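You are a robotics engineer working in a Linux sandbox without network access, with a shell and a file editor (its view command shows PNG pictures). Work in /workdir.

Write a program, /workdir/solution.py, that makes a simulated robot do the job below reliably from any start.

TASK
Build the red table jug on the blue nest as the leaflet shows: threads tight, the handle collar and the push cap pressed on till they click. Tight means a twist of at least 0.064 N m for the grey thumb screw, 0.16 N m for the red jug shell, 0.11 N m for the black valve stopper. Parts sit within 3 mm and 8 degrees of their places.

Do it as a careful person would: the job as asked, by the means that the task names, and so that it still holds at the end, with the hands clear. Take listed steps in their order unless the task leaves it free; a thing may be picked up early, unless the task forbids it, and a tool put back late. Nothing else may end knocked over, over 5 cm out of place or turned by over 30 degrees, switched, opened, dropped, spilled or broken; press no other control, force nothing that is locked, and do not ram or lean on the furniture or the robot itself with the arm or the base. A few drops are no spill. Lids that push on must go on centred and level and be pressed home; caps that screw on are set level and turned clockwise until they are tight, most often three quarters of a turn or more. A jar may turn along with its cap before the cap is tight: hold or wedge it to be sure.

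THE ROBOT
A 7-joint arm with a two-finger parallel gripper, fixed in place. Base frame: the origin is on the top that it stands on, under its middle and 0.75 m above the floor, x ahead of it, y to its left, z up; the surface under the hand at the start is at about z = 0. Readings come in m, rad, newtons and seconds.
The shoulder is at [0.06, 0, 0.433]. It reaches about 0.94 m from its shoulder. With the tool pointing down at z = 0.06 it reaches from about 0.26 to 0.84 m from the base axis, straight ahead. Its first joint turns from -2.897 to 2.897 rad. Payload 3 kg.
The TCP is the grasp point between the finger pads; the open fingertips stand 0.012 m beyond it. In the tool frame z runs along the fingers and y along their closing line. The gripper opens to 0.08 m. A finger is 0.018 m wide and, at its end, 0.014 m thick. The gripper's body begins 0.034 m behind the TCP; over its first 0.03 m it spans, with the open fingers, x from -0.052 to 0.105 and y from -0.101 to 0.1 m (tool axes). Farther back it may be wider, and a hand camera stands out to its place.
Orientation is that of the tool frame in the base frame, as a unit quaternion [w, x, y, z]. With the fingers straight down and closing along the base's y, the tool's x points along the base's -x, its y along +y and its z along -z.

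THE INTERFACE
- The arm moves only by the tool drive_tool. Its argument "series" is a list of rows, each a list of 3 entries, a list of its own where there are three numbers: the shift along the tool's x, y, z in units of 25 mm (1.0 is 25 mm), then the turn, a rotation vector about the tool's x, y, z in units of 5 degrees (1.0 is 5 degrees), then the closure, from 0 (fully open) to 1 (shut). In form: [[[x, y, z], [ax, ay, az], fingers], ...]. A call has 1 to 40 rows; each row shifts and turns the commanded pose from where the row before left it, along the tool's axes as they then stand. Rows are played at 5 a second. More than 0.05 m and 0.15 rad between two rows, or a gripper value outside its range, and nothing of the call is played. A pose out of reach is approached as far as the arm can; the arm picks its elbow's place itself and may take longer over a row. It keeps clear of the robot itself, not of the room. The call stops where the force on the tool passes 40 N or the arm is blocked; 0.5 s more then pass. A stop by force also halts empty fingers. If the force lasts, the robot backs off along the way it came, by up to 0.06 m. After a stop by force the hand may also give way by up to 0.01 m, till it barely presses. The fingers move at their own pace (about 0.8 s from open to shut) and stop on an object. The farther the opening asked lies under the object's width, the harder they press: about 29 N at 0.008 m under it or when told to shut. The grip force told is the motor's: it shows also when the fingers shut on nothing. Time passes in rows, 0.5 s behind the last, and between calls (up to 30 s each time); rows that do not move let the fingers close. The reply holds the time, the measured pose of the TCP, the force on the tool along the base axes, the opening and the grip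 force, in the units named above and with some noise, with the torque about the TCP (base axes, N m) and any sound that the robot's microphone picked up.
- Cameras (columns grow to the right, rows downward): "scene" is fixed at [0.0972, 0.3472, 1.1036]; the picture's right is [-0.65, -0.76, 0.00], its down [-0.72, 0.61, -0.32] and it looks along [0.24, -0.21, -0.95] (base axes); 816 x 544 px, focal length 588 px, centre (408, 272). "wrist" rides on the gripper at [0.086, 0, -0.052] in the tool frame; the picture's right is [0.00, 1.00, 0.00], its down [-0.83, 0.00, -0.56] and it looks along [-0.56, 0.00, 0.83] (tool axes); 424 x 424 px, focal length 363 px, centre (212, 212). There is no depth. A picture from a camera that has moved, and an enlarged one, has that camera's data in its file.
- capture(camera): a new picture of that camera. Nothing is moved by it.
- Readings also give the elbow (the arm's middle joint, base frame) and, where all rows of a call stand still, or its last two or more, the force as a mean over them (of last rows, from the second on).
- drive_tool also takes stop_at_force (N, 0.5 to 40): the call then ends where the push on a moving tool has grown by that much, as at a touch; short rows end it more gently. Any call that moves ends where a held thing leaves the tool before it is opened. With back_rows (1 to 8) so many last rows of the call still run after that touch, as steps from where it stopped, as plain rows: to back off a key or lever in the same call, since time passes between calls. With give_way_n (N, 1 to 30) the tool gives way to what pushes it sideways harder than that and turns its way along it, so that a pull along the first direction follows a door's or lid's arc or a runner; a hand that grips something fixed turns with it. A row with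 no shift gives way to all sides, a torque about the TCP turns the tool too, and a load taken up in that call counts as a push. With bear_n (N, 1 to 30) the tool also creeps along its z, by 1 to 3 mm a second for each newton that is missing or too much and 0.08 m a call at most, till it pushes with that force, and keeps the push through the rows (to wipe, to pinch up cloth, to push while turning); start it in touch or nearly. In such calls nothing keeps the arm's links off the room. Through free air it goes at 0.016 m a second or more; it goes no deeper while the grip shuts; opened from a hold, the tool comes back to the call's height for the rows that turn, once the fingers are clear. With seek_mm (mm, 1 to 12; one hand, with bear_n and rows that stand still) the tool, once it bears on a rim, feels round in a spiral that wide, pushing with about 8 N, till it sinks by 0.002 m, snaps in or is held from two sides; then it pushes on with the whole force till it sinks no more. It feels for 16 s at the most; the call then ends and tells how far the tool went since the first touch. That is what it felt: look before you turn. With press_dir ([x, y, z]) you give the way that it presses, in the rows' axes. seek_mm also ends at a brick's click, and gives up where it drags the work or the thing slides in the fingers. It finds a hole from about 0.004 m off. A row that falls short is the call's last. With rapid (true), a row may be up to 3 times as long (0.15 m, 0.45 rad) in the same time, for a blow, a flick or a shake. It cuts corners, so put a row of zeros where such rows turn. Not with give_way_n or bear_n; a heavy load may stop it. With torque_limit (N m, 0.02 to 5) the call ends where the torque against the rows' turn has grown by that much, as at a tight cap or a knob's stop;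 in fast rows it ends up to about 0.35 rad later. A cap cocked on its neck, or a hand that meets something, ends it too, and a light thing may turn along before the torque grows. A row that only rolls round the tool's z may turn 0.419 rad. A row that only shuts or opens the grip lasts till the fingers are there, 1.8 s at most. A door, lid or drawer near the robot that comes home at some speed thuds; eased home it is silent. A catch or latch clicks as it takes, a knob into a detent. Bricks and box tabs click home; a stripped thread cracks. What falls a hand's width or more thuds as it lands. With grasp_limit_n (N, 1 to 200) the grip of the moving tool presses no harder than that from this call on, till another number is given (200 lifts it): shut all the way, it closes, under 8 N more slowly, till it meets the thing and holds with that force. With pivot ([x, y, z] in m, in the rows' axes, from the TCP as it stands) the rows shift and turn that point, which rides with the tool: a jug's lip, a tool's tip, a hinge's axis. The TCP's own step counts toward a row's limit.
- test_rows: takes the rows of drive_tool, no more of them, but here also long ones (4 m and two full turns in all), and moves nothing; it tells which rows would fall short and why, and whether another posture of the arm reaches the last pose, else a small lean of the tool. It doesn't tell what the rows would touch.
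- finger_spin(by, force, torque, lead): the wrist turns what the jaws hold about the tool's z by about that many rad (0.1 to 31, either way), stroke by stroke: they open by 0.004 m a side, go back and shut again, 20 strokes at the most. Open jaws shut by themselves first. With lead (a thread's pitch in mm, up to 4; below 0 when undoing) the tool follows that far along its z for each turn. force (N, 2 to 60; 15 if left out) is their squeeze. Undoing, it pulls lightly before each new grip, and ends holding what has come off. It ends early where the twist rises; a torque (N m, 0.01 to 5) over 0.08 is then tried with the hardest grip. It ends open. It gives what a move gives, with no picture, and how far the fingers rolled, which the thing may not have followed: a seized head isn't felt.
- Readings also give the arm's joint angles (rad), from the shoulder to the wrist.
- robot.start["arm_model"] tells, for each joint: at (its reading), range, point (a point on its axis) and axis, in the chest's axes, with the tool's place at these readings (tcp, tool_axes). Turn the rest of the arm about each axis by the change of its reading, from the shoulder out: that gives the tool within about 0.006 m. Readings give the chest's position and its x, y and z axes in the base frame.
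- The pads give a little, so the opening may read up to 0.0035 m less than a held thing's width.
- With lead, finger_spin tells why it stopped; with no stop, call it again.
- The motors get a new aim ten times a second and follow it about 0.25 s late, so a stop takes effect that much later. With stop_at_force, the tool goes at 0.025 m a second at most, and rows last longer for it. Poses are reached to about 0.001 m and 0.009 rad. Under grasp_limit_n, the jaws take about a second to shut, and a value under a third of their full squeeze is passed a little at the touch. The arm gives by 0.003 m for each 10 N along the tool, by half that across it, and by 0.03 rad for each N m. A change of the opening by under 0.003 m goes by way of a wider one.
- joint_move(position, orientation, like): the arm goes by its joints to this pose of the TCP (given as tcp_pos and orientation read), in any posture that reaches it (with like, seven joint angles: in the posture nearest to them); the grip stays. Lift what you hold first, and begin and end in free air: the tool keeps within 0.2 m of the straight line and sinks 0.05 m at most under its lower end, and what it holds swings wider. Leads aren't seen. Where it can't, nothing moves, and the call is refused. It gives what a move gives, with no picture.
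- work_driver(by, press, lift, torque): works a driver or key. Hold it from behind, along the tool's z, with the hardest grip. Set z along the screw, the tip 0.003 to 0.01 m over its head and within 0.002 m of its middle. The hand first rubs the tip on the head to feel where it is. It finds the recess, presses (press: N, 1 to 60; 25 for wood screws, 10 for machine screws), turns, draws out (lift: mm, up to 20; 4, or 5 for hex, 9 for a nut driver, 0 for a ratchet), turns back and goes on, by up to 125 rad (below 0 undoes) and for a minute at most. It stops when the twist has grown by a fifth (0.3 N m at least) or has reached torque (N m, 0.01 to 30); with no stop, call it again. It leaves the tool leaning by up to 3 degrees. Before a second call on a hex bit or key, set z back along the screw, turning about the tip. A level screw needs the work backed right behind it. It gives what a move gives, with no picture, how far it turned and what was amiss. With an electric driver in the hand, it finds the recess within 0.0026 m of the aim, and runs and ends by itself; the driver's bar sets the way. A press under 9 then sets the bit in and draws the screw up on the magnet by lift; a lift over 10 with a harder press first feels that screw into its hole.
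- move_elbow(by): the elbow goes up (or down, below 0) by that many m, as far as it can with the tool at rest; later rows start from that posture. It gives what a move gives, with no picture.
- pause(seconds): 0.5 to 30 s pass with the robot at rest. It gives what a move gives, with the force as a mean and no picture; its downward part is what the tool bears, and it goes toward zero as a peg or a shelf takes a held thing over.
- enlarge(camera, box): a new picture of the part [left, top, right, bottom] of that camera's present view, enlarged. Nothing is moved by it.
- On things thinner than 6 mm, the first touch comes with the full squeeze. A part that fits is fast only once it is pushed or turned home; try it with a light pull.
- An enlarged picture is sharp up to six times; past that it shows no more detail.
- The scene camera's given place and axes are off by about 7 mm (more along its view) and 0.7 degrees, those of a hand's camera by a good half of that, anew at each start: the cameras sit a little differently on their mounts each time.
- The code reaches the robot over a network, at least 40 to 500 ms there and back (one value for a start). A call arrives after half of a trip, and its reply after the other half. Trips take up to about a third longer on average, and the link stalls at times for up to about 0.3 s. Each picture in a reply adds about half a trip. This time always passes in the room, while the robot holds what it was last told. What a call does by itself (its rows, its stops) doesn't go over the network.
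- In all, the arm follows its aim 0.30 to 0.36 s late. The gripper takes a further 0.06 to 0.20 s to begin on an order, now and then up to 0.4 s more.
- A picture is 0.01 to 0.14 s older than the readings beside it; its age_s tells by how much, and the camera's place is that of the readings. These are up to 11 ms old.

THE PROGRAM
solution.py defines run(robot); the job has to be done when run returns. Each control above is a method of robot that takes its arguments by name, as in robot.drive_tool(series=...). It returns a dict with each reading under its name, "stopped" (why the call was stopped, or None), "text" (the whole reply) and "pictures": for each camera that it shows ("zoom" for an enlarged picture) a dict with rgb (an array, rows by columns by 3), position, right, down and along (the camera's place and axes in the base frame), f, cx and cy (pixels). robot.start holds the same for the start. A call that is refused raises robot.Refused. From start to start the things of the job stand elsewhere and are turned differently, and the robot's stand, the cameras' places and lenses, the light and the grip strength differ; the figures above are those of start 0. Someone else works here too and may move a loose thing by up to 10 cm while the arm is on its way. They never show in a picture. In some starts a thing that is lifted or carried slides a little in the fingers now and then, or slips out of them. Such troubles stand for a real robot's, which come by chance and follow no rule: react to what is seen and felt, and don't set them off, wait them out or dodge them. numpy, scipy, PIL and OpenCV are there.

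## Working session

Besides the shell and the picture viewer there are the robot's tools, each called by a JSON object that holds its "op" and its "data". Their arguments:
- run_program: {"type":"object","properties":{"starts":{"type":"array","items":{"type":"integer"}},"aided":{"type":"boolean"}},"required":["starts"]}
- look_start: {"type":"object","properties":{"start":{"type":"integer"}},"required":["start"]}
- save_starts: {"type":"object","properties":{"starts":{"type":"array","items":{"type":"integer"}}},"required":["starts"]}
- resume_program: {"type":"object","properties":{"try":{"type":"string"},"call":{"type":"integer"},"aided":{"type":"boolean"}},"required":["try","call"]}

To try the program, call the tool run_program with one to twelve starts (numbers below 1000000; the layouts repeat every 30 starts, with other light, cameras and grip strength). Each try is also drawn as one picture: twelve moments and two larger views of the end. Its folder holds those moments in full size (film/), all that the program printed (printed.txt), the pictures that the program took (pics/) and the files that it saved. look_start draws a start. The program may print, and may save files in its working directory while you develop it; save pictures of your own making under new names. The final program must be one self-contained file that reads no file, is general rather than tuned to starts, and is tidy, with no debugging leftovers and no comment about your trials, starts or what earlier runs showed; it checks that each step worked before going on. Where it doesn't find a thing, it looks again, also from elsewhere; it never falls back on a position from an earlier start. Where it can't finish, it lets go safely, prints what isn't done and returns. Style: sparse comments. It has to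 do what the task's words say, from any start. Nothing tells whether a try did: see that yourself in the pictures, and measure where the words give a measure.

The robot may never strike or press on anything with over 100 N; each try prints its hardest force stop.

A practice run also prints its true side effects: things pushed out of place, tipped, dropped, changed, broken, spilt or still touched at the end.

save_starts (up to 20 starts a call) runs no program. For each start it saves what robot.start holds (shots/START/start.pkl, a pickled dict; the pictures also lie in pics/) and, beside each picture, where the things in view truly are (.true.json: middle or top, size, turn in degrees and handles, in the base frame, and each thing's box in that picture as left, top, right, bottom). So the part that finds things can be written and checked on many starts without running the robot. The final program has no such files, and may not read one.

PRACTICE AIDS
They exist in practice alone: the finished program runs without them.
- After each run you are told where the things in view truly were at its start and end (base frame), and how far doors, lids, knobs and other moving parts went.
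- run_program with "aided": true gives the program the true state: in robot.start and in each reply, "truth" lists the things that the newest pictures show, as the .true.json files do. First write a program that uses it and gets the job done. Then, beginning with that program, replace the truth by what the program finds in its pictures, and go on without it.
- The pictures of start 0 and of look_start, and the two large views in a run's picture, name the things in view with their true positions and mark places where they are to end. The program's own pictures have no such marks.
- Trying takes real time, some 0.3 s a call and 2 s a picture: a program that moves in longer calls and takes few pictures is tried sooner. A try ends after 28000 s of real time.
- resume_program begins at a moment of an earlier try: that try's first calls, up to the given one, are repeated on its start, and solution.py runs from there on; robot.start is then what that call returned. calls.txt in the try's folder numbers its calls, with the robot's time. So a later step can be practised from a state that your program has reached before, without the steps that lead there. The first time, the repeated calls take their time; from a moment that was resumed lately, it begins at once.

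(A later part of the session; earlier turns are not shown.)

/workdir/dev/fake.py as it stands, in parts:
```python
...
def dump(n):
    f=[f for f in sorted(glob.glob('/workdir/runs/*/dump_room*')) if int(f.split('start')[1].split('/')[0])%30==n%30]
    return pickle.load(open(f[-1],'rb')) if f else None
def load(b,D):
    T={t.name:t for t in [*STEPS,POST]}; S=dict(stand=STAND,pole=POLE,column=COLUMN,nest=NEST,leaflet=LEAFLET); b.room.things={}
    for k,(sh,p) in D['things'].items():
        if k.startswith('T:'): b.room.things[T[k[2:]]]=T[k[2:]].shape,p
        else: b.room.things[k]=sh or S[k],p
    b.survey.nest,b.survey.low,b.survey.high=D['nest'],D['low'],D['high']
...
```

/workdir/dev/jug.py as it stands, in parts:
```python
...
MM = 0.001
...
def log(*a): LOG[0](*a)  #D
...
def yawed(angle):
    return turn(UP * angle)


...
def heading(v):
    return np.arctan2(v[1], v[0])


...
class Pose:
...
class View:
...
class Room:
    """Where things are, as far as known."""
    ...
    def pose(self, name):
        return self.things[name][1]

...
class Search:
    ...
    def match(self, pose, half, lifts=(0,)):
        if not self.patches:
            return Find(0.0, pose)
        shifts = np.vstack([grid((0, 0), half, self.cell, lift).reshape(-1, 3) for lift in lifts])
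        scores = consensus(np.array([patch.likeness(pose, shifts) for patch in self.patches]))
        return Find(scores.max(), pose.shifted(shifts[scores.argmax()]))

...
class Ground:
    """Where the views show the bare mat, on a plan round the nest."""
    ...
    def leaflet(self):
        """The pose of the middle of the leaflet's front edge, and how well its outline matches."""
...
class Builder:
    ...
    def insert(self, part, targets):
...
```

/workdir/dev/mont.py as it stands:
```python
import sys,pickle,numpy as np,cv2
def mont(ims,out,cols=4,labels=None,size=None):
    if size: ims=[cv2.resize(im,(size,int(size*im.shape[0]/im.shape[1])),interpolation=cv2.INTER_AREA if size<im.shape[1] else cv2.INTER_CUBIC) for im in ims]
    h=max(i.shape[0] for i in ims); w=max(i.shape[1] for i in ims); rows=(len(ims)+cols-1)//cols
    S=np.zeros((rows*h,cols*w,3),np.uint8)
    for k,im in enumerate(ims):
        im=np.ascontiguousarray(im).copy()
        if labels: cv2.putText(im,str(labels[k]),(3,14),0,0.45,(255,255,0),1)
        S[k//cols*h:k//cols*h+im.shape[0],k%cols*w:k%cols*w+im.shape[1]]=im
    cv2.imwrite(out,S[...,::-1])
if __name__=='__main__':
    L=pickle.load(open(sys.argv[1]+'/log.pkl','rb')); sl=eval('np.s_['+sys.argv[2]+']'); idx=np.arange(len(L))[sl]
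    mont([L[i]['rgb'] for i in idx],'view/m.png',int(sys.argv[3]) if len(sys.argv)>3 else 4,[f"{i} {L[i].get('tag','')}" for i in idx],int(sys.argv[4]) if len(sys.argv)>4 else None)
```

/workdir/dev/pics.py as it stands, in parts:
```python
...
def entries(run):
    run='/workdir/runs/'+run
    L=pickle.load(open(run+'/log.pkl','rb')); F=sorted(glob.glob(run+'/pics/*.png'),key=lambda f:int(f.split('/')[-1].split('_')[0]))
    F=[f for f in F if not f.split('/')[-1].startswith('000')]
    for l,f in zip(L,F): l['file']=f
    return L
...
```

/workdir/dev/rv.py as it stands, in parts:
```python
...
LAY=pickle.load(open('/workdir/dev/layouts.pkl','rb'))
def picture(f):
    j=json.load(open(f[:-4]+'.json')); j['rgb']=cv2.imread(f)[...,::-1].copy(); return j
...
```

```bash
cd /workdir; cat src/h_survey.py
```

```text
# ---------------------------------------------------------------- the bench

class Ground:
    """Where the views show the bare mat, on a plan round the nest."""

    def __init__(self, views, frame, cell, room):
        self.frame, self.cell, self.points = frame, cell, grid((0, 0), 0.81, cell, 0)
        self.mat, self.count, total = np.zeros((3, *self.points.shape[:2]), np.float32)
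        for view in views:
            covered = np.zeros_like(view.clear)
            for name, (shape, pose) in room.things.items():
                if isinstance(name, Thing) or name in ("stand", "nest", "leaflet"):
                    cv2.fillConvexPoly(covered, cv2.convexHull(np.rint(view.project(pose @ shape.skin)).astype(np.int32)), 1)
            pixels = view.project(frame @ self.points)
            seen = view.shows(pixels) & (sample(cv2.dilate(covered, np.ones((9, 9))), pixels) == 0)
            fit = view.colour("mat", pixels) * seen
            self.mat, self.count, total = np.maximum(self.mat, fit), self.count + seen, total + fit
        self.share = total / np.maximum(self.count, 1)

    def leaflet(self):
        """The pose of the middle of the leaflet's front edge, and how well its outline matches."""
        taken, field = np.where(self.count > 0, 1 - self.mat, 0.5), grid((0, 0), 0.26, self.cell, 0)
        finds = []
        for yaw in (np.arange(4)[:, None] * TAU / 4 + np.radians(np.arange(-6, 7, 1.5))).ravel():
            x, y, _ = np.moveaxis(field @ yawed(yaw), -1, 0)
            inside, around = (np.abs(x) < 0.21) & (y > 0) & (y < 0.12), (np.abs(x) < 0.24) & (y > -0.03) & (y < 0.06)
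            around &= ~inside
            scores = smeared(taken, (inside / inside.sum() - around / around.sum()).astype(np.float32))
            x, y, _ = np.moveaxis(self.points @ yawed(yaw), -1, 0)
            scores[(y < 0.1) | (y > 0.45) | (np.abs(x) > 0.3)] = 0
            finds.append(Find(scores.max(), self.frame @ Pose(self.points[peak(scores)], yawed(yaw))))
        return best(finds)

    def squares(self, half):
        """The places that look most like a square plate of this size."""
        reach = np.abs(grid((0, 0), half + 0.015, self.cell, 0)).max(-1)
        inside, around = reach < half, reach > half + self.cell
        taken = np.where(self.count > 0, 1 - self.mat, 0.4)
        scores = smeared(taken, (inside / inside.sum() - around / around.sum()).astype(np.float32))
        tops = (scores == ndimage.maximum_filter(scores, len(reach))) & (scores > 0.3)
        return leading([Find(score, self.frame @ Pose(point)) for score, point in zip(scores[tops], self.points[tops])], 4)

    def edge(self, axis, side):
        """Where the mat ends to one side of the nest, or else as far as it was seen."""
        places = side * np.moveaxis(self.points[..., axis], axis, 0)[::side, 0]
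        seen = np.moveaxis((self.count > 0) & (np.abs(self.points[..., 1 - axis]) < 0.56), axis, 0)[::side]
        share = np.moveaxis(self.share, axis, 0)[::side]
        span = round(0.018 / self.cell)
        both = seen[:-span] & seen[span:]
        drops = ((share[:-span] - share[span:]) * both).sum(1) / np.maximum(both.sum(1), 0.15 / self.cell)
        drops = ndimage.uniform_filter1d(drops, span) * (places[:-span] > 0.28)
        if drops.max() > 0.2:
            return side * (places[drops.argmax()] + span * self.cell / 2)
        return side * places[(share * seen).sum(1) > 0.05 / self.cell].max()


class Survey:
    """Finds the nest, the bench's furniture and the parts."""
    SURE = 0.93
    STANDING, ASKEW = np.array([4 * MM, 4 * MM, 0, 0, 0, 0]), np.array([3 * MM] * 3 + [0.07] * 3)

    def __init__(self, eyes):
        self.eyes, self.mover, self.arm, self.room = eyes, eyes.mover, eyes.arm, eyes.mover.room
        self.views = []
        self.nest = self.low = self.high = None

    def look_round(self):
        eyes, room = self.eyes, self.room
        self.find_nest()
        self.calibrate(0.46, np.linspace(-1.8, 3.4, 7))
        self.map_bench()
        self.views += self.sweep(0)
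        self.map_bench()
        room.floor = 0.15
        self.calibrate(0.25, (-1.2, 0.9, 3.0))
        self.map_bench()
        if not self.find_standing():
            room.floor = 0.28
            self.mover.rise(0.32)
            self.views += self.sweep(1)
            room.floor = 0.15
            self.find_standing()
        self.find_post()
        for part in STEPS:
            if part not in room.things and part is not COLLAR:
                self.hunt(part, self.standing(part, self.views, self.places()))
        self.find_collar()
        self.map_clutter()
        room.floor = 0.0

    def find_nest(self):
        """Finds the nest from high above, where nothing stands in the way."""
        arm, eyes = self.arm, self.eyes
        views = [View(arm.robot.start["pictures"][camera]) for camera in ("scene", "wrist")]
        self.room.things["camera"] = Shape(Block((-60, -60, -60), (60, 60, 60), 30)), views[0].camera
        self.mover.rise(0.34)
        self.room.floor = 0.28
        for bearing in (None, 0.0, 0.9, -0.9, 1.7, -1.7):
            if bearing is not None:
                self.mover.travel(Pose(0.38 * spoke(np.array(bearing)) + 0.4 * UP, pointing(bearing, 0.2)))
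                views = views[-4:] + [eyes.shoot(), eyes.scene()]
            near, score = spot_nest(views)
            if score > (0.8 if bearing is None else 0.55) and eyes.aim(near, 0.44, heading(near), 0.2):
                (self.nest, score), = match_nest([eyes.shoot()], near)
                log('nest', self.nest.p, score)  #D
                if score > 0.45:
                    return
        raise Trouble("the nest wasn't found")

    def calibrate(self, distance, sides):
        eyes = self.eyes
        for shift in (0, 0.4, -0.3):
            self.views += eyes.orbit(self.nest.p + 0.012 * UP, distance, np.array(sides) + shift, skip=("nest",))
            eyes.tint = np.median([view.balance[:2] for view in self.views], 0)
            for view in self.views:
                view.balance[:2] = eyes.tint
            views = [view for view in self.views if view.shows(view.project(self.nest @ BOLTS)).all()]
            matches = [(view, pose) for view, (pose, score) in zip(views, match_nest(views, self.nest.p)) if score > 0.4]
            if len(matches) < 3:
                continue
            yaw = heading(self.nest.R[:, 0])
            nest = Pose(self.nest.p, yawed(yaw + wrap(heading(matches[0][1].R[:, 0]) - yaw, TAU / 4)))
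            nest, correction, score = calibrate(views, nest, eyes.correction, matches)
            log('cal', len(views), len(matches), nest.p / MM, np.degrees(heading(nest.R[:, 0])), correction.p / MM, np.degrees(turn_of(correction.R)), score, reading_bias(self.views) / MM)  #D
            if score > 0.45:
                self.nest, eyes.correction, self.arm.bias = nest, correction, reading_bias(self.views)
                self.arm.note(self.arm.reply)
                for view in self.views:
                    view.camera = view.given @ correction
                return
        raise Trouble("the nest couldn't be measured")

    def map_bench(self):
        """The leaflet stands at the back; that tells the nest's right and left, and where to expect walls."""
        things = self.room.things
        things.pop("leaflet", None)
        leaflet = Ground(self.views, self.nest, 6 * MM, self.room).leaflet()
        if leaflet.score < 0.4:
            raise Trouble("the leaflet wasn't found")
        quarters = np.round(heading(self.nest.R.T @ leaflet.pose.R[:, 0]) / (TAU / 4))
        self.nest = self.nest @ Pose(R=yawed(quarters * TAU / 4))
        things["nest"] = NEST, self.nest
        things["leaflet"] = LEAFLET, refit(self.views, SHEET, leaflet.pose, [10 * MM, 8 * MM, 0, 0, 0, 0.03])[0]
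        ground = Ground(self.views, self.nest, 4.5 * MM, self.room)
        self.low, self.high = (np.array([ground.edge(axis, side) for axis in (0, 1)]) for side in (-1, 1))
        left, back = self.low[0] / MM + 5, self.high[1] / MM - 5
        things["walls"] = Shape(Block((-1500, back, 0), (1500, 1500, 1500)), Block((-1500, -1500, 0), (left, 1500, 1500))), self.nest
        log('bench', np.degrees(heading(self.nest.R[:, 0])), leaflet.score, self.nest.inverse() @ leaflet.pose.p / MM, self.low / MM, self.high / MM)  #D

    def sweep(self, phase):
        """Pictures of the whole bench."""
        views = []
        for i, y in enumerate((0.22, 0.02, -0.18)):
            for j, x in enumerate(np.linspace(-0.42, 0.42, 5)[::(-1) ** i]):
                point = self.nest @ [x, y, 0.03]
                if np.linalg.norm(point) > 0.17 and self.eyes.aim(point, 0.45, heading(point) + 0.5 * (-1) ** (i + j + phase) + phase, 0.3):
                    views.append(self.eyes.shoot())
        return views

    def places(self, near=None, half=0.0):
        if near is not None:
            return grid(near, half, 3 * MM, 0)
        x, y = np.meshgrid(*[np.arange(max(a, -0.7), min(b, 0.7), 4 * MM) for a, b in zip(self.low, self.high)], indexing="ij")
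        return self.nest @ np.stack([x, y, np.zeros_like(x)], -1)

    def vacant(self, thing, pose):
        """Whether no other known thing stands there."""
        return (all(np.linalg.norm((pose @ thing.shape.core - place @ shape.core)[:2]) > 0.9 * shape.solids[0].radius
                    for shape, place in self.room.near(pose.p * [1, 1, 0], thing, COLLAR))
                and self.room.distance(pose @ thing.shape.skin, (thing, "clutter", "tall", "nest")).min() > -6 * MM)

    def standing(self, thing, views, places):
        """Likely places where the thing stands upright, the best first."""
        shape, axes = thing.shape, self.nest.R
        spots = [spot for spot in blobs(views, thing, places, True) if self.room.distance(spot[None] + 0.02 * UP, ("clutter", "tall")) > 0]
        finds = [Search(views, thing, spot + shape.core[2] * UP, 0.015).lying(axes) for spot in spots[:9]]
        finds = [find for find in finds if find.score > 0.25 and self.vacant(thing, find.pose)]
        finds = finds[:2] + leading(finds[2:], 2)
        return leading([confirm(views, thing, find, self.STANDING, self.room) for find in finds], 3)

    def spots(self, part, views, places):
        """The places where most of the part's colour lies."""
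        return [spot for spot in blobs(views, part, places, False) if self.room.distance(spot[None] + 0.02 * UP, ("clutter", "tall")) > 0
                and self.vacant(part, Pose(spot + 0.5 * UP - part.shape.core))][:3]

    def fallen(self, part, views, spots, rests=None):
        """Likely poses of the part lying in any way near the spots, the best first."""
        finds = []
        for spot in spots:
            search = Search(views, part, spot + min(part.shape.high[1], part.top / 2) * UP, min(0.5 * part.shape.span, 0.03) + 0.006)
            finds += search.any_way(part.shape.rests if rests is None else rests)
        return leading([confirm(views, part, find, self.ASKEW, self.room) for find in leading(finds, 4)], 3)

    def find_standing(self):
        """Finds the parts that stand upright on the mat; tells whether none is missing."""
        wanted = [part for part in STEPS if part is not COLLAR and part not in self.room.things]
        finds = [(find, part) for part in wanted for find in self.standing(part, self.views, self.places())]
        for find, part in sorted(finds, key=lambda pair: -pair[0].score):
            if find.score > self.SURE and part not in self.room.things and self.vacant(part, find.pose):
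                self.accept(part, find)
        return all(part in self.room.things for part in wanted)

    def find_post(self):
        squares = Ground(self.views, self.nest, 3 * MM, self.room).squares(POST.shape.high[0])
        self.accept(POST, best(confirm(self.views, POST, find, self.STANDING, self.room) for find in squares))

    def find_collar(self):
        if POST in self.room.things:
            hung = self.room.pose(POST).raised(POST.shape.high[2] - COLLAR.shape.solids[0].section[4, 1])
            search = Search(self.views, COLLAR, hung.p, 0.02)
            find = best(search.match(pose, 3 * MM) for pose in turned(hung, 48))
            log('hung', find.score)  #D
            if find.score > 0.3 and self.accept(COLLAR, confirm(self.close_views(COLLAR, find.pose), COLLAR, find, self.ASKEW, self.room)):
                return
        self.hunt(COLLAR, self.fallen(COLLAR, self.views, self.spots(COLLAR, self.views, self.places())))

    def accept(self, thing, find):
        log('accept', thing.name, find.score, find.pose and find.pose.p / MM, find.pose and find.pose.R[2])  #D
        if find.score > self.SURE:
            self.room.put(thing, find.pose)
        return find.score > self.SURE

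    def close_views(self, thing, pose):
        return self.eyes.orbit(pose @ thing.shape.core, 0.3, (-1.3, 0.1, 1.5, 2.9), max(0.11, 3.4 * thing.shape.span), (thing, "clutter"))

    def hunt(self, part, finds):
        """Goes to look closely at the likeliest finds; tells whether the part was found."""
        tried = []
        for find in leading(finds, 5):
            spot = find.pose @ part.shape.core * [1, 1, 0]
            log('hunt', part.name, find.score, spot / MM)  #D
            if all(np.linalg.norm(spot - other) > part.shape.span / 2 for other in tried):
                tried.append(spot)
                if self.accept(part, self.examine(part, self.close_views(part, find.pose), spot)):
                    return True
        return False

    def examine(self, part, views, spot):
        """The best pose for the part in close views of a spot."""
        found = best(self.fallen(part, views, [spot]))
        if part is not COLLAR:
            search = Search(views, part, spot + part.shape.core[2] * UP, 0.02)
            upright = confirm(views, part, search.lying(np.eye(3)), self.STANDING, self.room)
            log('examine', part.name, found.score, found.pose and found.pose.R[2], upright.score)  #D
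            if upright.score > max(found.score - 0.1, self.SURE):
                return upright
        if found.score < self.SURE + 0.15:
            sides = [0.0] if part.shape.round else np.arange(8) * TAU / 8
            leaning = [turn([0, tilt, 0]) @ yawed(side) for tilt in (0.65, 1.3, 1.9, 2.5) for side in sides]
            found = best([found, *self.fallen(part, views, [spot], leaning)])
        return found

    def relocate(self, part, near):
        """Finds a part that was moved or dropped near a point, or else anywhere on the bench."""
        self.room.things.pop(part, None)
        self.mover.rise(0.21)
        self.room.floor = 0.15
        try:
            for attempt in range(3):
                if attempt == 0 and near is not None:
                    views = self.eyes.orbit(near * [1, 1, 0], 0.4, (-1.0, 0.3, 1.6, 2.9), skip=list(self.room.things))
                    places = self.places(near, 0.2)
                else:
                    views, places = self.sweep(attempt), self.places()
                standing = self.standing(part, views, places) if views and part is not COLLAR else []
                if views and self.hunt(part, standing + self.fallen(part, views, self.spots(part, views, places))):
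                    return
        finally:
            self.room.floor = 0.0
        raise Lost(f"the {part.name} wasn't found")

    def map_clutter(self):
        """Whatever else covers the mat: small things count as low, large ones as tall."""
        cell = 3 * MM
        ground = Ground(self.views, self.nest, cell, self.room)
        within = ((ground.points[..., :2] > self.low + 0.012) & (ground.points[..., :2] < self.high + [1, -0.012])).all(-1)
        taken = ndimage.binary_opening((ground.count > 0) & (ground.mat < 0.4) & within, np.ones((3, 3)))
        tall = cv2.morphologyEx(taken.astype(np.uint8), cv2.MORPH_OPEN, np.uint8(disc(0.045, cell) > 0)) > 0
        for name, cells, height in (("clutter", taken & (ground.count > 1), 0.024), ("tall", tall, 0.27)):
            if cells.any():
                self.room.things[name] = Shape(Heap(cells, cell, height)), self.nest
        self.ground = ground  #D
```

```bash
cd /workdir; cat dev/rv.py; cat dev/pics.py; cat /tmp/t9.py; ls runs | tail -40; cat dev/spy.py
```

```text
"""Rebuilds the survey's views of a run."""
import sys,pickle,glob,json; sys.path.insert(0,'/workdir/dev')
import numpy as np, cv2, jug
from jug import *
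from pics import entries
np.set_printoptions(precision=2,suppress=True,linewidth=200)
LAY=pickle.load(open('/workdir/dev/layouts.pkl','rb'))
def picture(f):
    j=json.load(open(f[:-4]+'.json')); j['rgb']=cv2.imread(f)[...,::-1].copy(); return j
def load(run):
    L=entries(run); run='/workdir/runs/'+run; f=glob.glob(run+'/dump_room*')[0]; D=pickle.load(open(f,'rb')); last=int(f.split('_')[-1][:-4])
    cor=Pose(*[l for l in L if l['n']<=last][-1]['cor']); V=[]
    for l in L:
        if l['n']>last or l['cam']!='wrist' or l['kind']!='capture': continue
        v=View(picture(l['file']),cor,l['width']); v.balance[:2]=D['tint']; v.n=l['n']; V.append(v)
    return V,D,LAY[int(run.split('start')[1])%30]
def room(D,skip=()):
    r=Room(); T={t.name:t for t in [*STEPS,POST]}; S=dict(stand=STAND,pole=POLE,column=COLUMN,nest=NEST,leaflet=LEAFLET); r.things={}
    for k,(sh,p) in D['things'].items():
        if k.startswith('T:'):
            if T[k[2:]] not in skip: r.things[T[k[2:]]]=T[k[2:]].shape,p
        elif k not in skip: r.things[k]=sh or S[k],p
    return r
def survey(V,D,skip=()):
    s=Survey.__new__(Survey); s.room=room(D,skip); s.views=V; s.nest,s.low,s.high=D['nest'],D['low'],D['high']; return s
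RUNS=sorted(f.split('/')[-2] for f in glob.glob('/workdir/runs/*/dump_room*'))
import sys,pickle,glob,json,cv2,numpy as np
sys.path.insert(0,'/workdir/dev')
from mont import mont
def entries(run):
    run='/workdir/runs/'+run
    L=pickle.load(open(run+'/log.pkl','rb')); F=sorted(glob.glob(run+'/pics/*.png'),key=lambda f:int(f.split('/')[-1].split('_')[0]))
    F=[f for f in F if not f.split('/')[-1].startswith('000')]
    for l,f in zip(L,F): l['file']=f
    return L
def picture(f):
    j=json.load(open(f[:-4]+'.json')); j['rgb']=cv2.imread(f)[...,::-1].copy(); return j
def view(l,jug,tint=None):
    v=jug.View(picture(l['file']),jug.Pose(*l['cor']),l['width'])
    if tint is not None: v.balance[:2]=tint
    return v
if __name__=='__main__':
    L=[l for l in entries(sys.argv[1]) if int(sys.argv[2])<=l['n']<=int(sys.argv[3])]
    mont([picture(l['file'])['rgb'] for l in L],'/workdir/view/m.png',int(sys.argv[4]) if len(sys.argv)>4 else 4,[str(l['n']) for l in L],int(sys.argv[5]) if len(sys.argv)>5 else 300)
import sys; sys.path.insert(0,'/workdir/dev')
from rv import *
ims=[]
for run in sys.argv[1:]:
    V,D,L=load(run); s=survey(V,D,('clutter','tall')); s.map_clutter(); g=s.ground
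    im=np.zeros((*g.count.shape,3),np.uint8); im[g.count>0]=(90,90,90); im[(g.count>0)&(g.mat>=.4)]=(40,120,40)
    P=s.nest@g.points
    for k,c,z in(('clutter',(0,200,255),.01),('tall',(0,0,255),.1),('walls',(200,100,100),.1),('stand',(255,255,255),.05),('leaflet',(255,0,255),.005)):
        if k in s.room.things:
            sh,p=s.room.things[k]; d=sh.distance(p.inverse()@(P+z*UP).reshape(-1,3)).reshape(P.shape[:2]); im[d<=0]=np.array(c)*.6+im[d<=0]*.4
    for t,(sh,p) in s.room.things.items():
        if isinstance(t,Thing):
            q=(s.nest.inverse()@p.p)[:2]/.003+270; cv2.circle(im,(int(q[1]),int(q[0])),6,(255,255,0),1)
    im=np.ascontiguousarray(im.transpose(1,0,2)[::-1])[90:400]; cv2.putText(im,run,(5,300),0,.5,(255,255,255)); ims.append(im)
ims+=[ims[0]*0]*(-len(ims)%3)
cv2.imwrite('/workdir/view/m.png',np.vstack([np.hstack(ims[i:i+3]) for i in range(0,len(ims),3)]))
025_start73
025_start74
025_start75
025_start76
025_start77
026_start78
026_start79
026_start80
026_start81
026_start83
026_start84
026_start85
026_start86
026_start87
026_start88
026_start89
027_start120
027_start125
027_start127
027_start128
027_start130
027_start137
027_start138
027_start143
027_start146
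027_start148
027_start149
029_start130
030_start130
031_start151
031_start152
031_start154
031_start156
031_start159
031_start162
031_start163
031_start165
031_start169
031_start172
031_start177
import sys,pickle,time,traceback,os,resource
sys.path.insert(0,'/workdir/dev')
import numpy as np
np.set_printoptions(precision=2,suppress=True,linewidth=200)
def fmt(x):
    if isinstance(x,(float,np.floating)): return f'{x:.2f}'
    if isinstance(x,(list,tuple)): return '['+' '.join(fmt(y) for y in x)+']'
    return str(x)
class Spy:
    """Logs calls, stops and (when aided) the truth about the part in hand; the program itself never sees any of it."""
    def __init__(s,robot,jug):
        s.r=robot; s.log=[]; s.t0=time.time(); s.last=robot.start; s.n=0; s.f=open('log.txt','w',buffering=1); s.b=None; s.jug=jug; s.events=[]; s.limit=2300; s.nd=0; s.most=9
        jug.LOG[0]=s.say
    def dump(s,tag,*extra):
        if tag=='route':
            if s.b.moving is None or 'aim' in [f.name for f in traceback.extract_stack()]: return
            s.nd+=1
            if s.nd>6: return
        b=s.b; T={(k if isinstance(k,str) else 'T:'+k.name):(v[0] if k in('walls','clutter','tall','camera') else None,v[1]) for k,v in b.room.things.items()}
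        pickle.dump(dict(things=T,floor=b.room.floor,pose=b.arm.pose,joints=b.arm.joints,width=b.arm.width,load=b.mover.load,nest=b.survey.nest,low=b.survey.low,high=b.survey.high,extra=extra,tint=b.eyes.tint),open(f'dump_{tag}_{s.n}.pkl','wb'))
    def say(s,*a):
        if a[0]=='DUMP': return s.dump(*a[1:])
        line=' '.join(fmt(x) for x in a); s.f.write(f"{s.last['time']:.0f} #{s.n} {line}\n")
        if a[0] in('TROUBLE','TROUBLE again','SLID','REFUSED') or (a[0]=='HEARD' and a[1]!='snap'): s.events.append(f"{s.last['time']:.0f}:{line.replace('TROUBLE ','')[:48]}")
    def __getattr__(s,n):
        v=getattr(s.r,n)
        if n in('capture','enlarge'):
            def f(**k):
                r=v(**k); s.n+=1; T=r.pop('truth',None); p=s.b and s.b.moving
                s.log.append(dict(n=s.n,cam=k['camera'],kind=n,truth=T,time=s.last['time'],width=s.last['grip_width'],tcp=s.last['tcp_pos'],quat=s.last['orientation'],part=p and p.name,cor=s.b and (s.b.eyes.correction.p,s.b.eyes.correction.R)))
                for t in T or ():
                    if p and t['name'].endswith(p.name): s.say('   true',np.array(t['centre'])*1000,t['yaw'],t['tilt'],np.array(t['foot_top_z'])*1000,'tcp',np.array(s.last['tcp_pos'])*1000)
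                return r
            return f
        if n in('drive_tool','joint_move','pause'):
            def f(**k):
                try: s.last=v(**k)
                except s.r.Refused as e: s.n+=1; s.say('REFUSED',n,e,s.last['joint angles'],k if n=='joint_move' else ''); raise
                s.n+=1; r=s.last; r.pop('truth',None)
                if r['time']>s.limit or sum('SLID' not in e and 'HEARD' not in e for e in s.events)>s.most: raise RuntimeError('dev limit')
                if r['stopped']: s.say('   stop',r['stopped'][:110],r['wrist_force'])
                if r.get('heard'): s.say('HEARD',r['heard'])
                for key in r:
                    if 'short' in key or 'fell' in key: s.say('   ',key,r[key])
                if 'short' in r['text']: s.say('   short',[l for l in r['text'].split('\n') if 'short' in l][0][:200])
                return r
            return f
        return v
def go(robot,jug,body=None):
    s=Spy(robot,jug); init=jug.Builder.__init__
    def hook(self,r): init(self,r); s.b=self
    jug.Builder.__init__=hook
    try: (body or jug.run)(s)
    except Exception: s.say(traceback.format_exc()); print(traceback.format_exc()[-500:])
    finally:
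        pickle.dump(s.log,open('log.pkl','wb'))
        print(f"sim {s.last['time']:.0f} real {time.time()-s.t0:.0f} cpu {time.process_time():.0f} mem {resource.getrusage(0).ru_maxrss//1000}",s.events[:6])
```

```bash
cd /workdir; cat src/k_build.py
```

```text
# ---------------------------------------------------------------- building

def nudges(step, turns=()):
    """Small steps round a place, the nearest first."""
    yield Pose()
    for ring in (1, 2):
        yield from (Pose(R=yawed(ring * angle)) for angle in turns)
        yield from (Pose(ring * step * spoke(k * TAU / (6 * ring))) for k in np.arange(6 * ring) * 5 % (6 * ring))


class Builder:
    def __init__(self, robot):
        self.arm, self.room = Arm(robot), Room()
        self.mover = Mover(self.arm, self.room)
        self.eyes = Eyes(self.mover)
        self.survey, self.hands = Survey(self.eyes), Hands(self.eyes)
        self.planner = self.hands.planner
        self.built, self.last_seen, self.shifted = [], {}, set()
        self.moving = None

    def build(self):
        self.survey.look_round()
        log('DUMP', 'room')  #D
        for part in STEPS:
            log('=====', part.name)  #D
            log('DUMP', 'step')  #D
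            self.install(part)
            self.built.append(part)
        self.mover.rise(0.36)

    def install(self, part):
        self.planner.shunned, self.planner.fineness = [], 1
        self.arm.sounds.clear()
        self.shifted.clear()
        for _ in range(16):
            try:
                if self.advance(part):
                    return
            except Lost:
                raise
            except (Trouble, self.arm.robot.Refused) as trouble:
                log('TROUBLE', type(trouble).__name__, trouble)  #D
                self.recover(trouble)
        raise Trouble(f"the {part.name} couldn't be fitted")

    def advance(self, part):
        """Takes the next step toward having the part in the jug; tells whether it is in."""
        room = self.room
        for other in self.loose():
            if other not in room.things and (other in self.last_seen or other is COLLAR or other is part):
                self.moving = None
                self.find_again(other, self.last_seen.pop(other, None), other is part)
        if self.placed(part) or (part in CLICKS and self.arm.latched):
            return self.fasten(part)
        blocker = self.obstructing(part) or (self.hemmed_in() if part is LINER else None)
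        if blocker is not None:
            self.shifted.add(blocker)
            self.move(blocker, self.parkings(blocker))
        elif not self.move(part, self.stations(part)):
            self.make_room(part)
        return False

    def find_again(self, part, near, due):
        """Looks for a part that was moved or dropped. The one that is due may have fallen onto the jug."""
        if due and near is not None and np.linalg.norm((near - self.survey.nest.p)[:2]) < 0.06:
            self.room.put(part, self.seat(part).raised(PROUD.get(part, 0)))
                return self.inspect(part)
        self.survey.relocate(part, near)

    def recover(self, trouble):
        hands, part = self.hands, self.moving
        self.planner.shunned.append(hands.last_try)
        self.arm.rest()
        if hands.holding:
            try:
                return self.put_aside()
            except Trouble as again:
                log('TROUBLE again', again)  #D
                self.arm.rest()
        if hands.holding:
            hands.lower(0.0, 3 * MM)
        if hands.part is not None:
            self.last_seen[part] = hands.carried.p
        elif isinstance(trouble, Gone) and part in self.room.things:
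            self.last_seen[part] = self.room.things.pop(part)[1] @ part.shape.core
        hands.let_go()
        self.arm.rest(1.5)

    # -- where parts belong

    def loose(self):
        return [part for part in STEPS if part not in self.built]

    def top(self, part):
        return self.room.pose(part) @ (UP * part.top)

    def seat(self, part):
        nest = self.survey.nest
        centre = nest.p if STEPS[part] is None else self.top(STEPS[part])
        # Tightening the stopper takes up the foot's play and turns the collar clockwise by about this much.
        return Pose([*centre[:2], part.seat], nest.R @ yawed(0.02 * (part is COLLAR)))

    def errors(self, part):
        """How far the part lies beside its seat, above it, and askew."""
        pose, seat = self.room.pose(part), self.seat(part)
        middle = UP * min(part.top, 0.05)
        return (np.linalg.norm((pose @ middle - seat @ middle)[:2]), (pose @ middle - seat @ middle)[2],
                pose.gap(seat)[1] if part is COLLAR else pose.tilt)

    def placed(self, part):
        beside, above, askew = self.errors(part)
        return beside < 3 * MM and -5 * MM < above < PROUD.get(part, 0) + 2.2 * MM and askew < 0.09

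    def inspect(self, part):
        """Measures a part on the jug from two sides, and from two more if it isn't plain to see."""
        pose, side = self.room.pose(part), heading(-self.arm.pose.R[:, 0]) - heading(self.survey.nest.p)
        top, side = pose @ (UP * part.top), np.clip(wrap(side - 0.8) + 0.8, -1.6, 3.2)
        size, views = 0.2 if part is COLLAR else max(0.08, 3 * part.width / 2, 0.12 * (part is FOOT)), []
        onward, jug = 1 if side < 0.8 else -1, [part for part in STEPS if self.room.in_jug(part)]
        for swings, distance, doubtful in (((0, 1.8), 0.15, False), ((2.6, 0.9), 0.21, True)):
            for yaw in heading(top) + side + onward * np.array(swings):
                if self.eyes.aim(top, max(distance, 0.19 * (part is COLLAR)), yaw, 0.1, skip=jug):
                    views.append(self.eyes.shoot(top, size + 0.07 * doubtful))
            find = best(self.sightings(part, pose, views, doubtful) if views else [])
            if find.pose is not None: log('inspect', part.name, find.pose.p / MM, 'top', find.pose @ (UP * part.top) / MM, np.degrees(find.pose.tilt), np.degrees(heading(find.pose.R[:, 0])), [find.score])  #D
            if find.score > (0.55 if doubtful else 0.66):
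                return self.room.put(part, find.pose)
        raise Gone(f"the {part.name} isn't on the jug")

    def sightings(self, part, pose, views, askew):
        """Fits of a part on the jug, scored by its edges and, unless it outgrows the pictures, by its colour."""
        search, seat = Search(views, part, pose @ part.shape.core, 0.03), self.seat(part)
        headings = turned(seat, 90) if part is COLLAR else [pose]
        guesses = [(pose, 3 * MM, 0.04, 0), (pose, 7 * MM, 0.3, 0.06)]
        if part is COLLAR:
            upright = best(search.match(guess, 0, np.arange(8) * 2 * MM) for guess in headings).pose
            guesses += [(upright, 3 * MM, 0.04, 0), (upright, 7 * MM, 0.3, 0.06)]
        if askew and part.top < 0.1:
            leaning = [Pose(guess.p, turn(tilt * spoke(side)) @ guess.R) for guess in headings[::5]
                       for tilt in ((0.4,) if part is COLLAR else (0.4, 0.9, 1.5)) for side in np.arange(6) * TAU / 6]
            finds = [search.match(guess, 0.012, np.arange(5) * 5 * MM) for guess in leaning]
            guesses += [(search.climb(find, 0.15, 0.07).pose, 3 * MM, 0.07, 0.05) for find in leading(finds, 3, 0.4)]
        for guess, shift, tilt, cost in guesses:
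            play = [shift, shift, shift, tilt, tilt, 0.08 * (part in (FOOT, COLLAR))]
            found, score = refit(views, part.shape, guess, play, Pose(guess @ (UP * part.top)), self.room.near(pose @ (UP * part.top), part))
            yield Find(score - cost + (min(search.match(found, 2 * MM).score, 0.2) if part.top < 0.1 else 0.2), found)

    # -- moving parts

    def move(self, part, stations):
        """Takes the part to the first of the stations that a hold can be found for; tells whether there was one."""
        self.moving = part
        if part is FOOT and self.room.pose(part).tilt < 0.2:
            self.square_foot()
        for put, targets, steepest in stations:
            hold = self.planner.plan(part, self.room.pose(part), targets, steepest) if targets else None
            if hold is not None:
                log('move', part.name, put.__name__, 'slant', slant_of(self.room.pose(part).R @ hold.tool.R), slant_of(targets[0].R @ hold.tool.R), 'spot', hold.spot / MM, hold.gap / MM, hold.sweep / MM)  #D
                self.hands.pick(part, hold)
                put(part, targets)
                return True
        return False

    def square_foot(self):
        pose = self.room.pose(FOOT)
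        views = self.eyes.orbit(pose.p + 0.01 * UP, 0.21, (-0.8, 0.7, 2.2), 0.12, (FOOT, "clutter"))
        pose, score = refit(views, Shape(FOOT.shape.solids[0]), pose, self.survey.STANDING, screens=self.room.near(pose.p, FOOT)) if views else (pose, 0)
        log('foot', pose.p / MM, score)  #D
        if score < 0.3:
            raise Gone("the foot has moved")
        self.room.put(FOOT, squared(views, pose, np.radians(np.arange(1, 100, 1.5))))

    def stations(self, part):
        """Where to take the part next: the way to set it down, the poses that will do, and the hand's greatest slant there."""
        seat, tilt = self.seat(part), self.room.pose(part).tilt
        if part is COLLAR:
            yield self.insert, [seat], 0.5
            yield from self.parkings(part)
        elif tilt < 0.5:
            yield self.insert, turned(seat, 4 if part is FOOT else 12), 0.95
        else:
            yield from self.parkings(part)

    def parkings(self, part):
        """Stations on the free mat: upright if the part can stand, else on its side. The collar can hang on the jug."""
        if part is COLLAR and STRAINER in self.built:
            yield self.rest_on_neck, turned(self.seat(part).raised(PROUD[part]), 24), 1.75
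        spots, shape = self.free_spots(part), part.shape
        rests = [axes for axes in shape.rests if abs(axes[2, 2]) < 0.5]
        if shape.round:
            rests = [np.eye(3)] + [axes @ yawed(roll) for axes in rests or [turn([0, np.pi / 2, 0])] for roll in np.arange(6) * TAU / 6]
        else:
            rests.sort(key=lambda axes: -axes[2] @ self.room.pose(part).R[2] if part in self.room.things else 0)
        for axes in rests:
            yield self.park, [shape.resting(pose.R @ axes, spot) for spot in spots for pose in turned(Pose(), 8)], 1.15

    def free_spots(self, part):
        survey, span = self.survey, part.shape.span
        here = (self.room.pose(part) if part in self.room.things else self.hands.carried).p
        spots = survey.places()[30:-30:6, 30:-30:6].reshape(-1, 3)
        room = self.room.distance(spots + 0.01 * UP, (part,), 0.2) - span
        costs = (np.linalg.norm(spots - here, axis=1) + 3 * np.abs(np.linalg.norm(spots, axis=1) - 0.52)
                 + 12 * np.maximum(0.07 - room, 0) + 8 * np.maximum(0.2 + span - np.linalg.norm(spots - survey.nest.p, axis=1), 0))
        chosen = []
        for i in np.argsort(costs):
            if room[i] > 0.015 and len(chosen) < 3 and all(np.linalg.norm(spots[i] - other) > 0.08 for other in chosen):
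                chosen.append(spots[i])
        return chosen

    def obstructing(self, part):
        """A loose part that lies over this one, or where it is to go."""
        places = [self.seat(part).raised(height) for height in (0, 0.01, 0.02, 0.04)]
        if part is not COLLAR:
            places += [self.room.pose(part).raised(height) for height in (0.006, 0.012, 0.024, 0.04)]
        points = spread(places, part.shape.skin)
        for other in self.loose():
            if other is not part and other in self.room.things and other not in self.shifted:
                if other.shape.distance(self.room.pose(other).inverse() @ points).min() < (6 if other is COLLAR else 0.5) * MM:
                    return other
        return None

    def hemmed_in(self):
        """A part that the hand will hardly get at, once the jug has grown beside it."""
        room, present = self.room, self.room.things
        room.things = dict(present)
        try:
            for part in self.loose():
                if part in present and part not in self.shifted and np.linalg.norm(room.pose(part).p - self.survey.nest.p) < 0.3:
                    picks = self.planner.picks(part, room.pose(part), room.pose(part), 1.15, lambda hold: True)
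                    if next(picks, [np.inf])[0] > (2.6 if part is COLLAR else 1.9):
                        return part
                room.things[part] = part.shape, self.seat(part)
            return None
        finally:
            room.things = present

    def make_room(self, part, possible=None):
        """Moves aside whatever keeps the hand from the part or from the jug."""
        things = self.room.things
        ends = (self.room.pose(part).p, self.survey.nest.p)
        gaps = {other: min(np.linalg.norm((things[other][1] @ other.shape.middle - end)[:2]) for end in ends) - other.shape.span
                for other in self.loose() if other is not part and other in things}
        near = sorted((other for other in gaps if gaps[other] < 0.13), key=gaps.get)
        if possible is None:
            def possible():
                return any(self.planner.plan(part, self.room.pose(part), targets, steepest) for _, targets, steepest in self.stations(part))
        for other in [*near, "tall", "clutter"]:
            if other in things:
                entry = things.pop(other)
                helps = possible()
                log('make room', getattr(other, 'name', other), helps)  #D
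                if helps and other not in gaps:
                    return
                things[other] = entry
                if helps and self.move(other, self.parkings(other)):
                    return
        if self.planner.fineness == 1:
            self.planner.fineness = 2
            return
        for other in [part] * (not self.room.in_jug(part)) + near:
            if other not in self.shifted:
                self.shifted.add(other)
                if self.move(other, self.parkings(other)):
                    return
        if self.room.in_jug(part) or "doubted" in self.shifted:
            raise Lost(f"the {part.name} can't be got at")
        self.shifted.add("doubted")
        self.moving = part
        raise Gone(f"the {part.name} may lie otherwise")

    def put_aside(self):
        hands, part = self.hands, self.hands.part
        if self.room.distance(hands.carried @ part.shape.skin).min() < 10 * MM:
            self.mover.slide(self.arm.pose.raised(min(part.entry, 0.03)), step=0.012)
        for put, targets, _ in self.parkings(part):
            if targets and slant_of(targets[0].R @ hands.hold.tool.R) < 1.75 and self.planner.landing(part, hands.hold, targets, 26 * MM)[1]:
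                return put(part, targets)
        raise NoWay(f"no room to set the {part.name} down")

    def park(self, part, targets):
        hands = self.hands
        target = hands.bring(targets, 10 * MM)
        hands.lower(target.p[2] - 6 * MM, force=3)
        hands.release()
        pose = self.room.pose(part)
        if pose.tilt > 0.2:
            self.arm.rest(1.5)
            views = self.survey.close_views(part, pose)
            search = Search(views, part, pose @ part.shape.core, 0.015)
            find = confirm(views, part, search.climb(search.match(pose, 0.012), 0.1), self.survey.ASKEW, self.room)
            if not self.survey.accept(part, find):
                raise Gone(f"the {part.name} has rolled away")

    def rest_on_neck(self, part, targets):
        """Leaves the collar loose on the jug's neck, from where it can be taken from above."""
        target = self.hands.bring(targets, part.entry + 4 * MM)
        self.grope(part, target.raised(-PROUD[part]), part.entry + 6 * MM, 4.5 * MM, self.ease)
        self.hands.release()
        self.inspect(part)

    def insert(self, part, targets):
        hands = self.hands
        target = hands.bring(targets, part.entry + 4 * MM)
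        if part is SHELL:
            # Its neck has to pass the gasket before its rim meets the foot.
            self.grope(part, Pose([*self.top(GASKET)[:2], part.seat + 13 * MM], target.R), 11 * MM, 1.5 * MM, self.sink)
        self.grope(part, target, min(part.entry + 4 * MM, 40 * MM), PROUD.get(part, 0) * (part not in CLICKS) + 2.5 * MM, self.sink)
        hands.release()
        self.inspect(part)

    def grope(self, part, target, start, slack, descend):
        """Lowers the part to within the slack of the target. Where it lands too high, it is led by the torque or feels round."""
        hands, touches, pattern = self.hands, [], nudges(0.9 * MM, (0.07, -0.07) * (part is FOOT))
        below = GASKET if target.p[2] > part.seat + 10 * MM else STEPS[part]
        rim = self.top(below)[2] if below else NEST.high[2]
        if hands.carried.p[2] > target.p[2] + start + 2 * MM:
            hands.lower(target.p[2] + start, 4 * MM)
        height = hands.carried.p[2] - target.p[2]
        for count in range(26):
            if height < slack or (part in CLICKS and self.arm.latched):
                return
            lead = hands.lead(rim) if count % 8 in (1, 2, 3, 4) else None
            if self.arm.force[2] > 1.5 or touches:
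                height += 3 * MM
                self.mover.slide(self.arm.pose.raised(3 * MM), step=0.004)
            if count % 4 == 1:
                hands.review()
            if count == 25:
                nudge, height = min(touches, key=lambda touch: touch[0])[1], max(touch[0] for touch in touches) + 2 * MM
            elif lead is not None:
                nudge = Pose(np.clip((hands.carried.p - target.p) * [1, 1, 0] + MM * lead, -4 * MM, 4 * MM) @ target.R)
            else:
                nudge = next(pattern, Pose())
            hands.hover(target @ nudge, height)
            height = descend(part, target.p[2], slack)
            touches.append((height, nudge))
            log('touch', target.R @ nudge.p / MM, height / MM, (hands.carried.p - target.p) / MM, self.arm.force)  #D
        if height > slack + 4.5 * MM:
            raise Trouble(f"the {part.name} doesn't go in")

    def ease(self, part, level, slack):
        """One light try at lowering the part to just within the slack; returns how far above the level it stays."""
        hands = self.hands
        for _ in range(4):
            hands.lower(level + slack - 1.5 * MM, 0.6 * MM, 2)
            if hands.carried.p[2] < level + slack:
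                break
            hands.bear(3, [self.arm.row()] * 4)
            if self.arm.force[2] > 1.5:
                break
        return hands.carried.p[2] - level

    def sink(self, part, level, slack):
        """One try at lowering the part all the way; returns how far above the level it stays."""
        hands = self.hands
        if part is COLLAR and self.ease(part, level, 4.5 * MM) > 4.5 * MM:
            return hands.carried.p[2] - level
        for _ in range(3):
            hands.lower(level - 3 * MM)
            hands.bear(6 if part in CLICKS else 4)
            if hands.carried.p[2] < level + slack or self.arm.force[2] > 2.5:
                break
        for force in (10, 16):
            if part in CLICKS and not self.arm.latched and hands.carried.p[2] < level + PROUD[part] + 2 * MM:
                hands.bear(force)
        hands.feel()
        return hands.carried.p[2] - level

    def fasten(self, part):
        """Screws a placed part down or presses it home, and tells whether it then sits on its seat."""
        self.moving = part
        if part in THREADS:
            stroke = self.planner.stroke(part)
            if stroke is None:
                self.make_room(part, lambda: self.planner.stroke(part))
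                return False
            log('arc', stroke.angle, np.pi - stroke.tool.tilt)  #D
            self.hands.screw(part, stroke)
            self.room.put(part, self.room.pose(part).raised(part.seat - self.room.pose(part).p[2]))
            self.inspect(part)
            if "pop" in self.arm.sounds and not self.arm.latched:
                self.hands.press(part)
        elif part in CLICKS and not self.arm.latched:
            self.hands.press(part)
            self.inspect(part)
            if not self.arm.latched:
                raise Trouble(f"the {part.name} doesn't click")
        beside, above, askew = self.errors(part)
        return part in CLICKS or (beside < 3 * MM and above < 2.2 * MM and askew < 0.1)


def run(robot):
    builder = Builder(robot)
    try:
        builder.build()
        print("The jug is built.")
    except (Trouble, robot.Refused, ValueError, IndexError, KeyError, cv2.error) as trouble:
        if not isinstance(trouble, (Trouble, robot.Refused)): raise  #D
        print(f"Stopped, as {trouble}. Not fitted: {', '.join(part.name for part in builder.loose())}.")
        with contextlib.suppress(Trouble, robot.Refused):
            builder.hands.let_go()
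            builder.mover.rise(0.3)
```

```bash
cd /workdir; head -20 runs/031_start159/log.txt | cut -c1-220; head -12 runs/031_start177/log.txt | cut -c1-220; grep -n "LEAFLET\|SHEET" src/*.py | cut -c1-260; python3 - <<'E'
import pickle
L=pickle.load(open('/workdir/dev/layouts.pkl','rb')); print(type(L), type(L[9])); 
x=L[9]
print(x.keys() if isinstance(x,dict) else [t['name'] for t in x])
E
```

```text
5 #4 nest [0.48 0.19 0.  ] 0.92
40 #26 cal 7 7 [476.43 187.57   0.  ] 44.64 [-2.16 -1.48 -0.65] [ 0.39 -0.08  0.18] 0.73 [ 0.72 -0.25  0.  ]
40 #26 bench 44.64 0.82 [ 90. 342.   0.] [-414. -432.] [571.5 351. ]
81 #51    stop the force on the tool passed its limit at 40 N (the readings are from after the stop); the commanded pose is n [-4.50 3.90 0.90]
3 #3 nest [0.48 0.18 0.  ] 0.92
36 #25 cal 7 7 [477.1  186.43   0.  ] 44.79 [2.03 1.84 1.33] [0.23 0.07 0.01] 0.77 [-0.2   0.64  0.  ]
36 #25 bench 44.79 0.81 [ 78. 348.   0.] [-423. -423.] [544.5 351. ]
75 #50    stop the force on the tool passed its limit at 76 N (the readings are from after the stop); the commanded pose is n [-29.30 16.30 -1.40]
src/d_parts.py:80:LEAFLET = Shape(Wedge(*[(x, y, z) for x in (-213, 213) for y, z in ((-4, 0), (148, 270), (196, 270), (196, 0))]))
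src/d_parts.py:82:SHEET = Shape(Marks(segment(*np.array([(-210, 0, 0), (210, 0, 0)]) * MM),
src/h_survey.py:143:        things["leaflet"] = LEAFLET, refit(self.views, SHEET, leaflet.pose, [10 * MM, 8 * MM, 0, 0, 0, 0.03])[0]
<class 'dict'> <class 'dict'>
dict_keys(['foot', 'cushion', 'liner', 'gasket', 'ring', 'strainer', 'pin', 'screw', 'shell', 'collar', 'stopper', 'cap', 'leaflet', 'buffer', 'plate'])
```

```bash
cd /workdir; cat > /tmp/lf.py <<'E'
import sys,re,glob,os,pickle; sys.path.insert(0,'/workdir/dev')
from rv import *
def first(run):
    txt=open(f'/workdir/runs/{run}/log.txt').read().split('\n')
    out=[]; cal=None
    for l in txt:
        m=re.match(r'\d+ #(\d+) cal \d+ \d+ \[(.*?)\] (\S+)',l)
        if m: cal=m
        b=re.match(r'\d+ #(\d+) bench (\S+) (\S+)',l)
        if b: out.append((int(b[1]),np.array(cal[2].split(),float)*MM,float(cal[3]),float(b[2]),float(b[3])))
        if len(out)==3: break
    return out
def views(run,last):
    L=entries(run); later=[l for l in L if l['n']>last]
    cor=Pose(*(later[0] if later else L[-1])['cor']); V=[]
    for l in L:
        if l['n']>last or l['cam']!='wrist' or l['kind']!='capture': continue
        V.append(View(picture(l['file']),cor,l['width']))
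    V=V[1:] if len(V)>7 else V
    t=np.median([v.balance[:2] for v in V],0)
    for v in V: v.balance[:2]=t
    return V
runs=sorted(os.path.basename(r) for p in('025','026','027','031') for r in glob.glob(f'/workdir/runs/{p}_*'))
if __name__=='__main__':
    G={}
    for run in runs:
        try: B=first(run)
        except Exception as e: print(run,e); continue
        n,p,yaw,by,sc=B[0]; V=views(run,n); nest=Pose(p,yawed(np.radians(yaw)))
        g=Ground(V,nest,6*MM,Room()); f=g.leaflet()
        lay=LAY[int(run.split('start')[1])%30]['leaflet']
        G[run]=g,nest,lay
        print(run,len(V),f'{f.score:.2f}',f.pose.p/MM,f'{np.degrees(heading(f.pose.R[:,0])):.0f}',by,sc,lay)
    pickle.dump(G,open('/tmp/G.pkl','wb'))
E
time python3 /tmp/lf.py 2>&1 | cut -c1-260
```

```text
Traceback (most recent call last):
  File "/tmp/lf.py", line 31, in <module>
    lay=LAY[int(run.split('start')[1])%30]['leaflet']
        ~~~~~~~~~~~~~~~~~~~~~~~~~~~~~~~~~~^^^^^^^^^^^
KeyError: 'leaflet'
real	0m1.518s
user	0m1.522s
sys	0m0.167s
```

```bash
cd /workdir; sed -i "s/\['leaflet'\]$/.get('leaflet')/" /tmp/lf.py; sed -i "s/,by,sc,lay)/,by,sc,lay and (lay['centre'],lay['yaw']))/" /tmp/lf.py; time python3 /tmp/lf.py 2>&1 | cut -c1-200
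```

```text
025_start62 7 0.89 [612.72 -25.58   0.  ] -133 -134.99 0.9 None
025_start64 7 0.85 [630.11   0.59   0.  ] -135 -135.49 0.86 ([0.702, -0.063, 0.133], -137.0)
025_start67 7 0.88 [494.1 329.4   0. ] -89 -90.11 0.89 ([0.589, 0.34, 0.133], -90.0)
025_start68 7 0.89 [388.96 380.35   0.  ] -89 -90.36 0.89 ([0.482, 0.392, 0.133], -89.0)
025_start70 7 0.84 [609.87 -81.74   0.  ] -136 -134.79 0.83 None
025_start72 7 0.81 [474.65 -13.56   0.  ] -133 44.46 0.83 ([0.56, -0.065, 0.133], -135.0)
025_start73 7 0.83 [449.85 467.47   0.  ] -89 -90.27 0.82 None
025_start74 7 0.88 [607.09   3.11   0.  ] -132 -134.9 0.89 ([0.684, -0.058, 0.133], -134.0)
025_start75 7 0.84 [244.4  445.67   0.  ] 45 -134.76 0.84 ([0.655, -0.1, 0.133], -134.0)
025_start76 7 0.87 [619.13  -9.46   0.  ] -133 -134.88 0.89 None
025_start77 7 0.86 [685.19  74.35   0.  ] -138 -134.88 0.87 ([0.724, -0.021, 0.133], -137.0)
026_start78 7 0.87 [577.53  36.28   0.  ] -132 -134.78 0.88 None
026_start79 7 0.84 [ 410.92 -484.29    0.  ] -177 179.82 0.84 ([0.408, -0.58, 0.133], -177.0)
026_start80 7 0.88 [646.17 -52.7    0.  ] -133 -134.89 0.87 ([0.727, -0.105, 0.133], -135.0)
026_start81 7 0.81 [224.27 427.58   0.  ] 43 44.72 0.81 ([0.651, -0.104, 0.133], -135.0)
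026_start83 7 0.86 [576.36  25.9    0.  ] -133 -134.98 0.86 ([0.651, -0.037, 0.133], -136.0)
026_start84 7 0.86 [601.34  34.36   0.  ] -133 -134.84 0.87 ([0.672, -0.03, 0.133], -135.0)
026_start85 7 0.88 [584.27  26.67   0.  ] -132 -134.89 0.89 ([0.663, -0.031, 0.133], -133.0)
026_start86 7 0.86 [ 393.3  -489.94    0.  ] -177 -179.94 0.86 ([0.405, -0.581, 0.133], -177.0)
026_start87 7 0.80 [672.02  40.93   0.  ] -137 -135.24 0.81 None
026_start88 7 0.83 [178.86 452.28   0.  ] 45 45.02 0.83 ([0.586, -0.105, 0.133], -135.0)
026_start89 7 0.85 [636.76 121.81   0.  ] -134 -135.19 0.85 None
027_start120 7 0.82 [296.72 427.62   0.  ] 45 -134.75 0.82 ([0.667, -0.138, 0.133], -135.0)
027_start125 7 0.83 [ 501.62 -126.44    0.  ] -133 -134.69 0.85 ([0.586, -0.176, 0.133], -135.0)
027_start127 7 0.88 [495.04 331.17   0.  ] -89 -90.34 0.88 ([0.589, 0.34, 0.133], -90.0)
027_start128 7 0.91 [388.65 380.85   0.  ] -89 -90.12 0.9 ([0.482, 0.392, 0.133], -89.0)
027_start130 7 0.83 [614.27 -79.45   0.  ] -138 -135.27 0.84 None
027_start137 7 0.87 [678.08  65.51   0.  ] -138 -134.65 0.87 ([0.724, -0.021, 0.133], -137.0)
027_start138 7 0.88 [574.15  31.94   0.  ] -132 -135.49 0.88 None
027_start143 7 0.86 [575.72  25.05   0.  ] -134 -135.03 0.86 ([0.651, -0.037, 0.133], -136.0)
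027_start146 7 0.85 [ 369.85 -489.8     0.  ] -177 -179.99 0.84 ([0.405, -0.581, 0.133], -177.0)
027_start148 7 0.83 [172.21 446.7    0.  ] 45 45.22 0.83 ([0.586, -0.105, 0.133], -135.0)
027_start149 7 0.88 [607.27  92.15   0.  ] -132 -134.98 0.89 None
031_start151 7 0.83 [481.69 193.28   0.  ] -0 -0.1 0.84 ([0.452, -0.493, 0.133], -180.0)
031_start152 7 0.89 [611.61 -24.94   0.  ] -133 -134.94 0.88 None
031_start154 7 0.86 [626.68  -4.46   0.  ] -135 -135.3 0.85 ([0.702, -0.063, 0.133], -137.0)
031_start156 7 0.82 [396.29 290.55   0.  ] -87 -89.85 0.82 ([0.491, 0.33, 0.133], -88.0)
031_start159 7 0.81 [300.16 494.15   0.  ] 45 44.64 0.82 ([0.682, -0.08, 0.133], -134.0)
031_start162 7 0.83 [110.93 453.83   0.  ] 45 44.93 0.83 ([0.56, -0.065, 0.133], -135.0)
031_start163 7 0.83 [451.94 451.69   0.  ] -88 -89.9 0.83 None
031_start165 7 0.86 [594.19 -27.85   0.  ] -134 -135.14 0.83 ([0.655, -0.1, 0.133], -134.0)
031_start169 7 0.84 [ 363.08 -488.81    0.  ] -176 179.84 0.84 ([0.408, -0.58, 0.133], -177.0)
031_start172 7 0.84 [326.93 459.4    0.  ] 45 -135.31 0.85 ([0.764, -0.064, 0.133], -137.0)
031_start177 7 0.81 [300.03 492.55   0.  ] 45 44.79 0.81 None
real	0m25.588s
user	0m23.755s
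sys	0m2.088s
```

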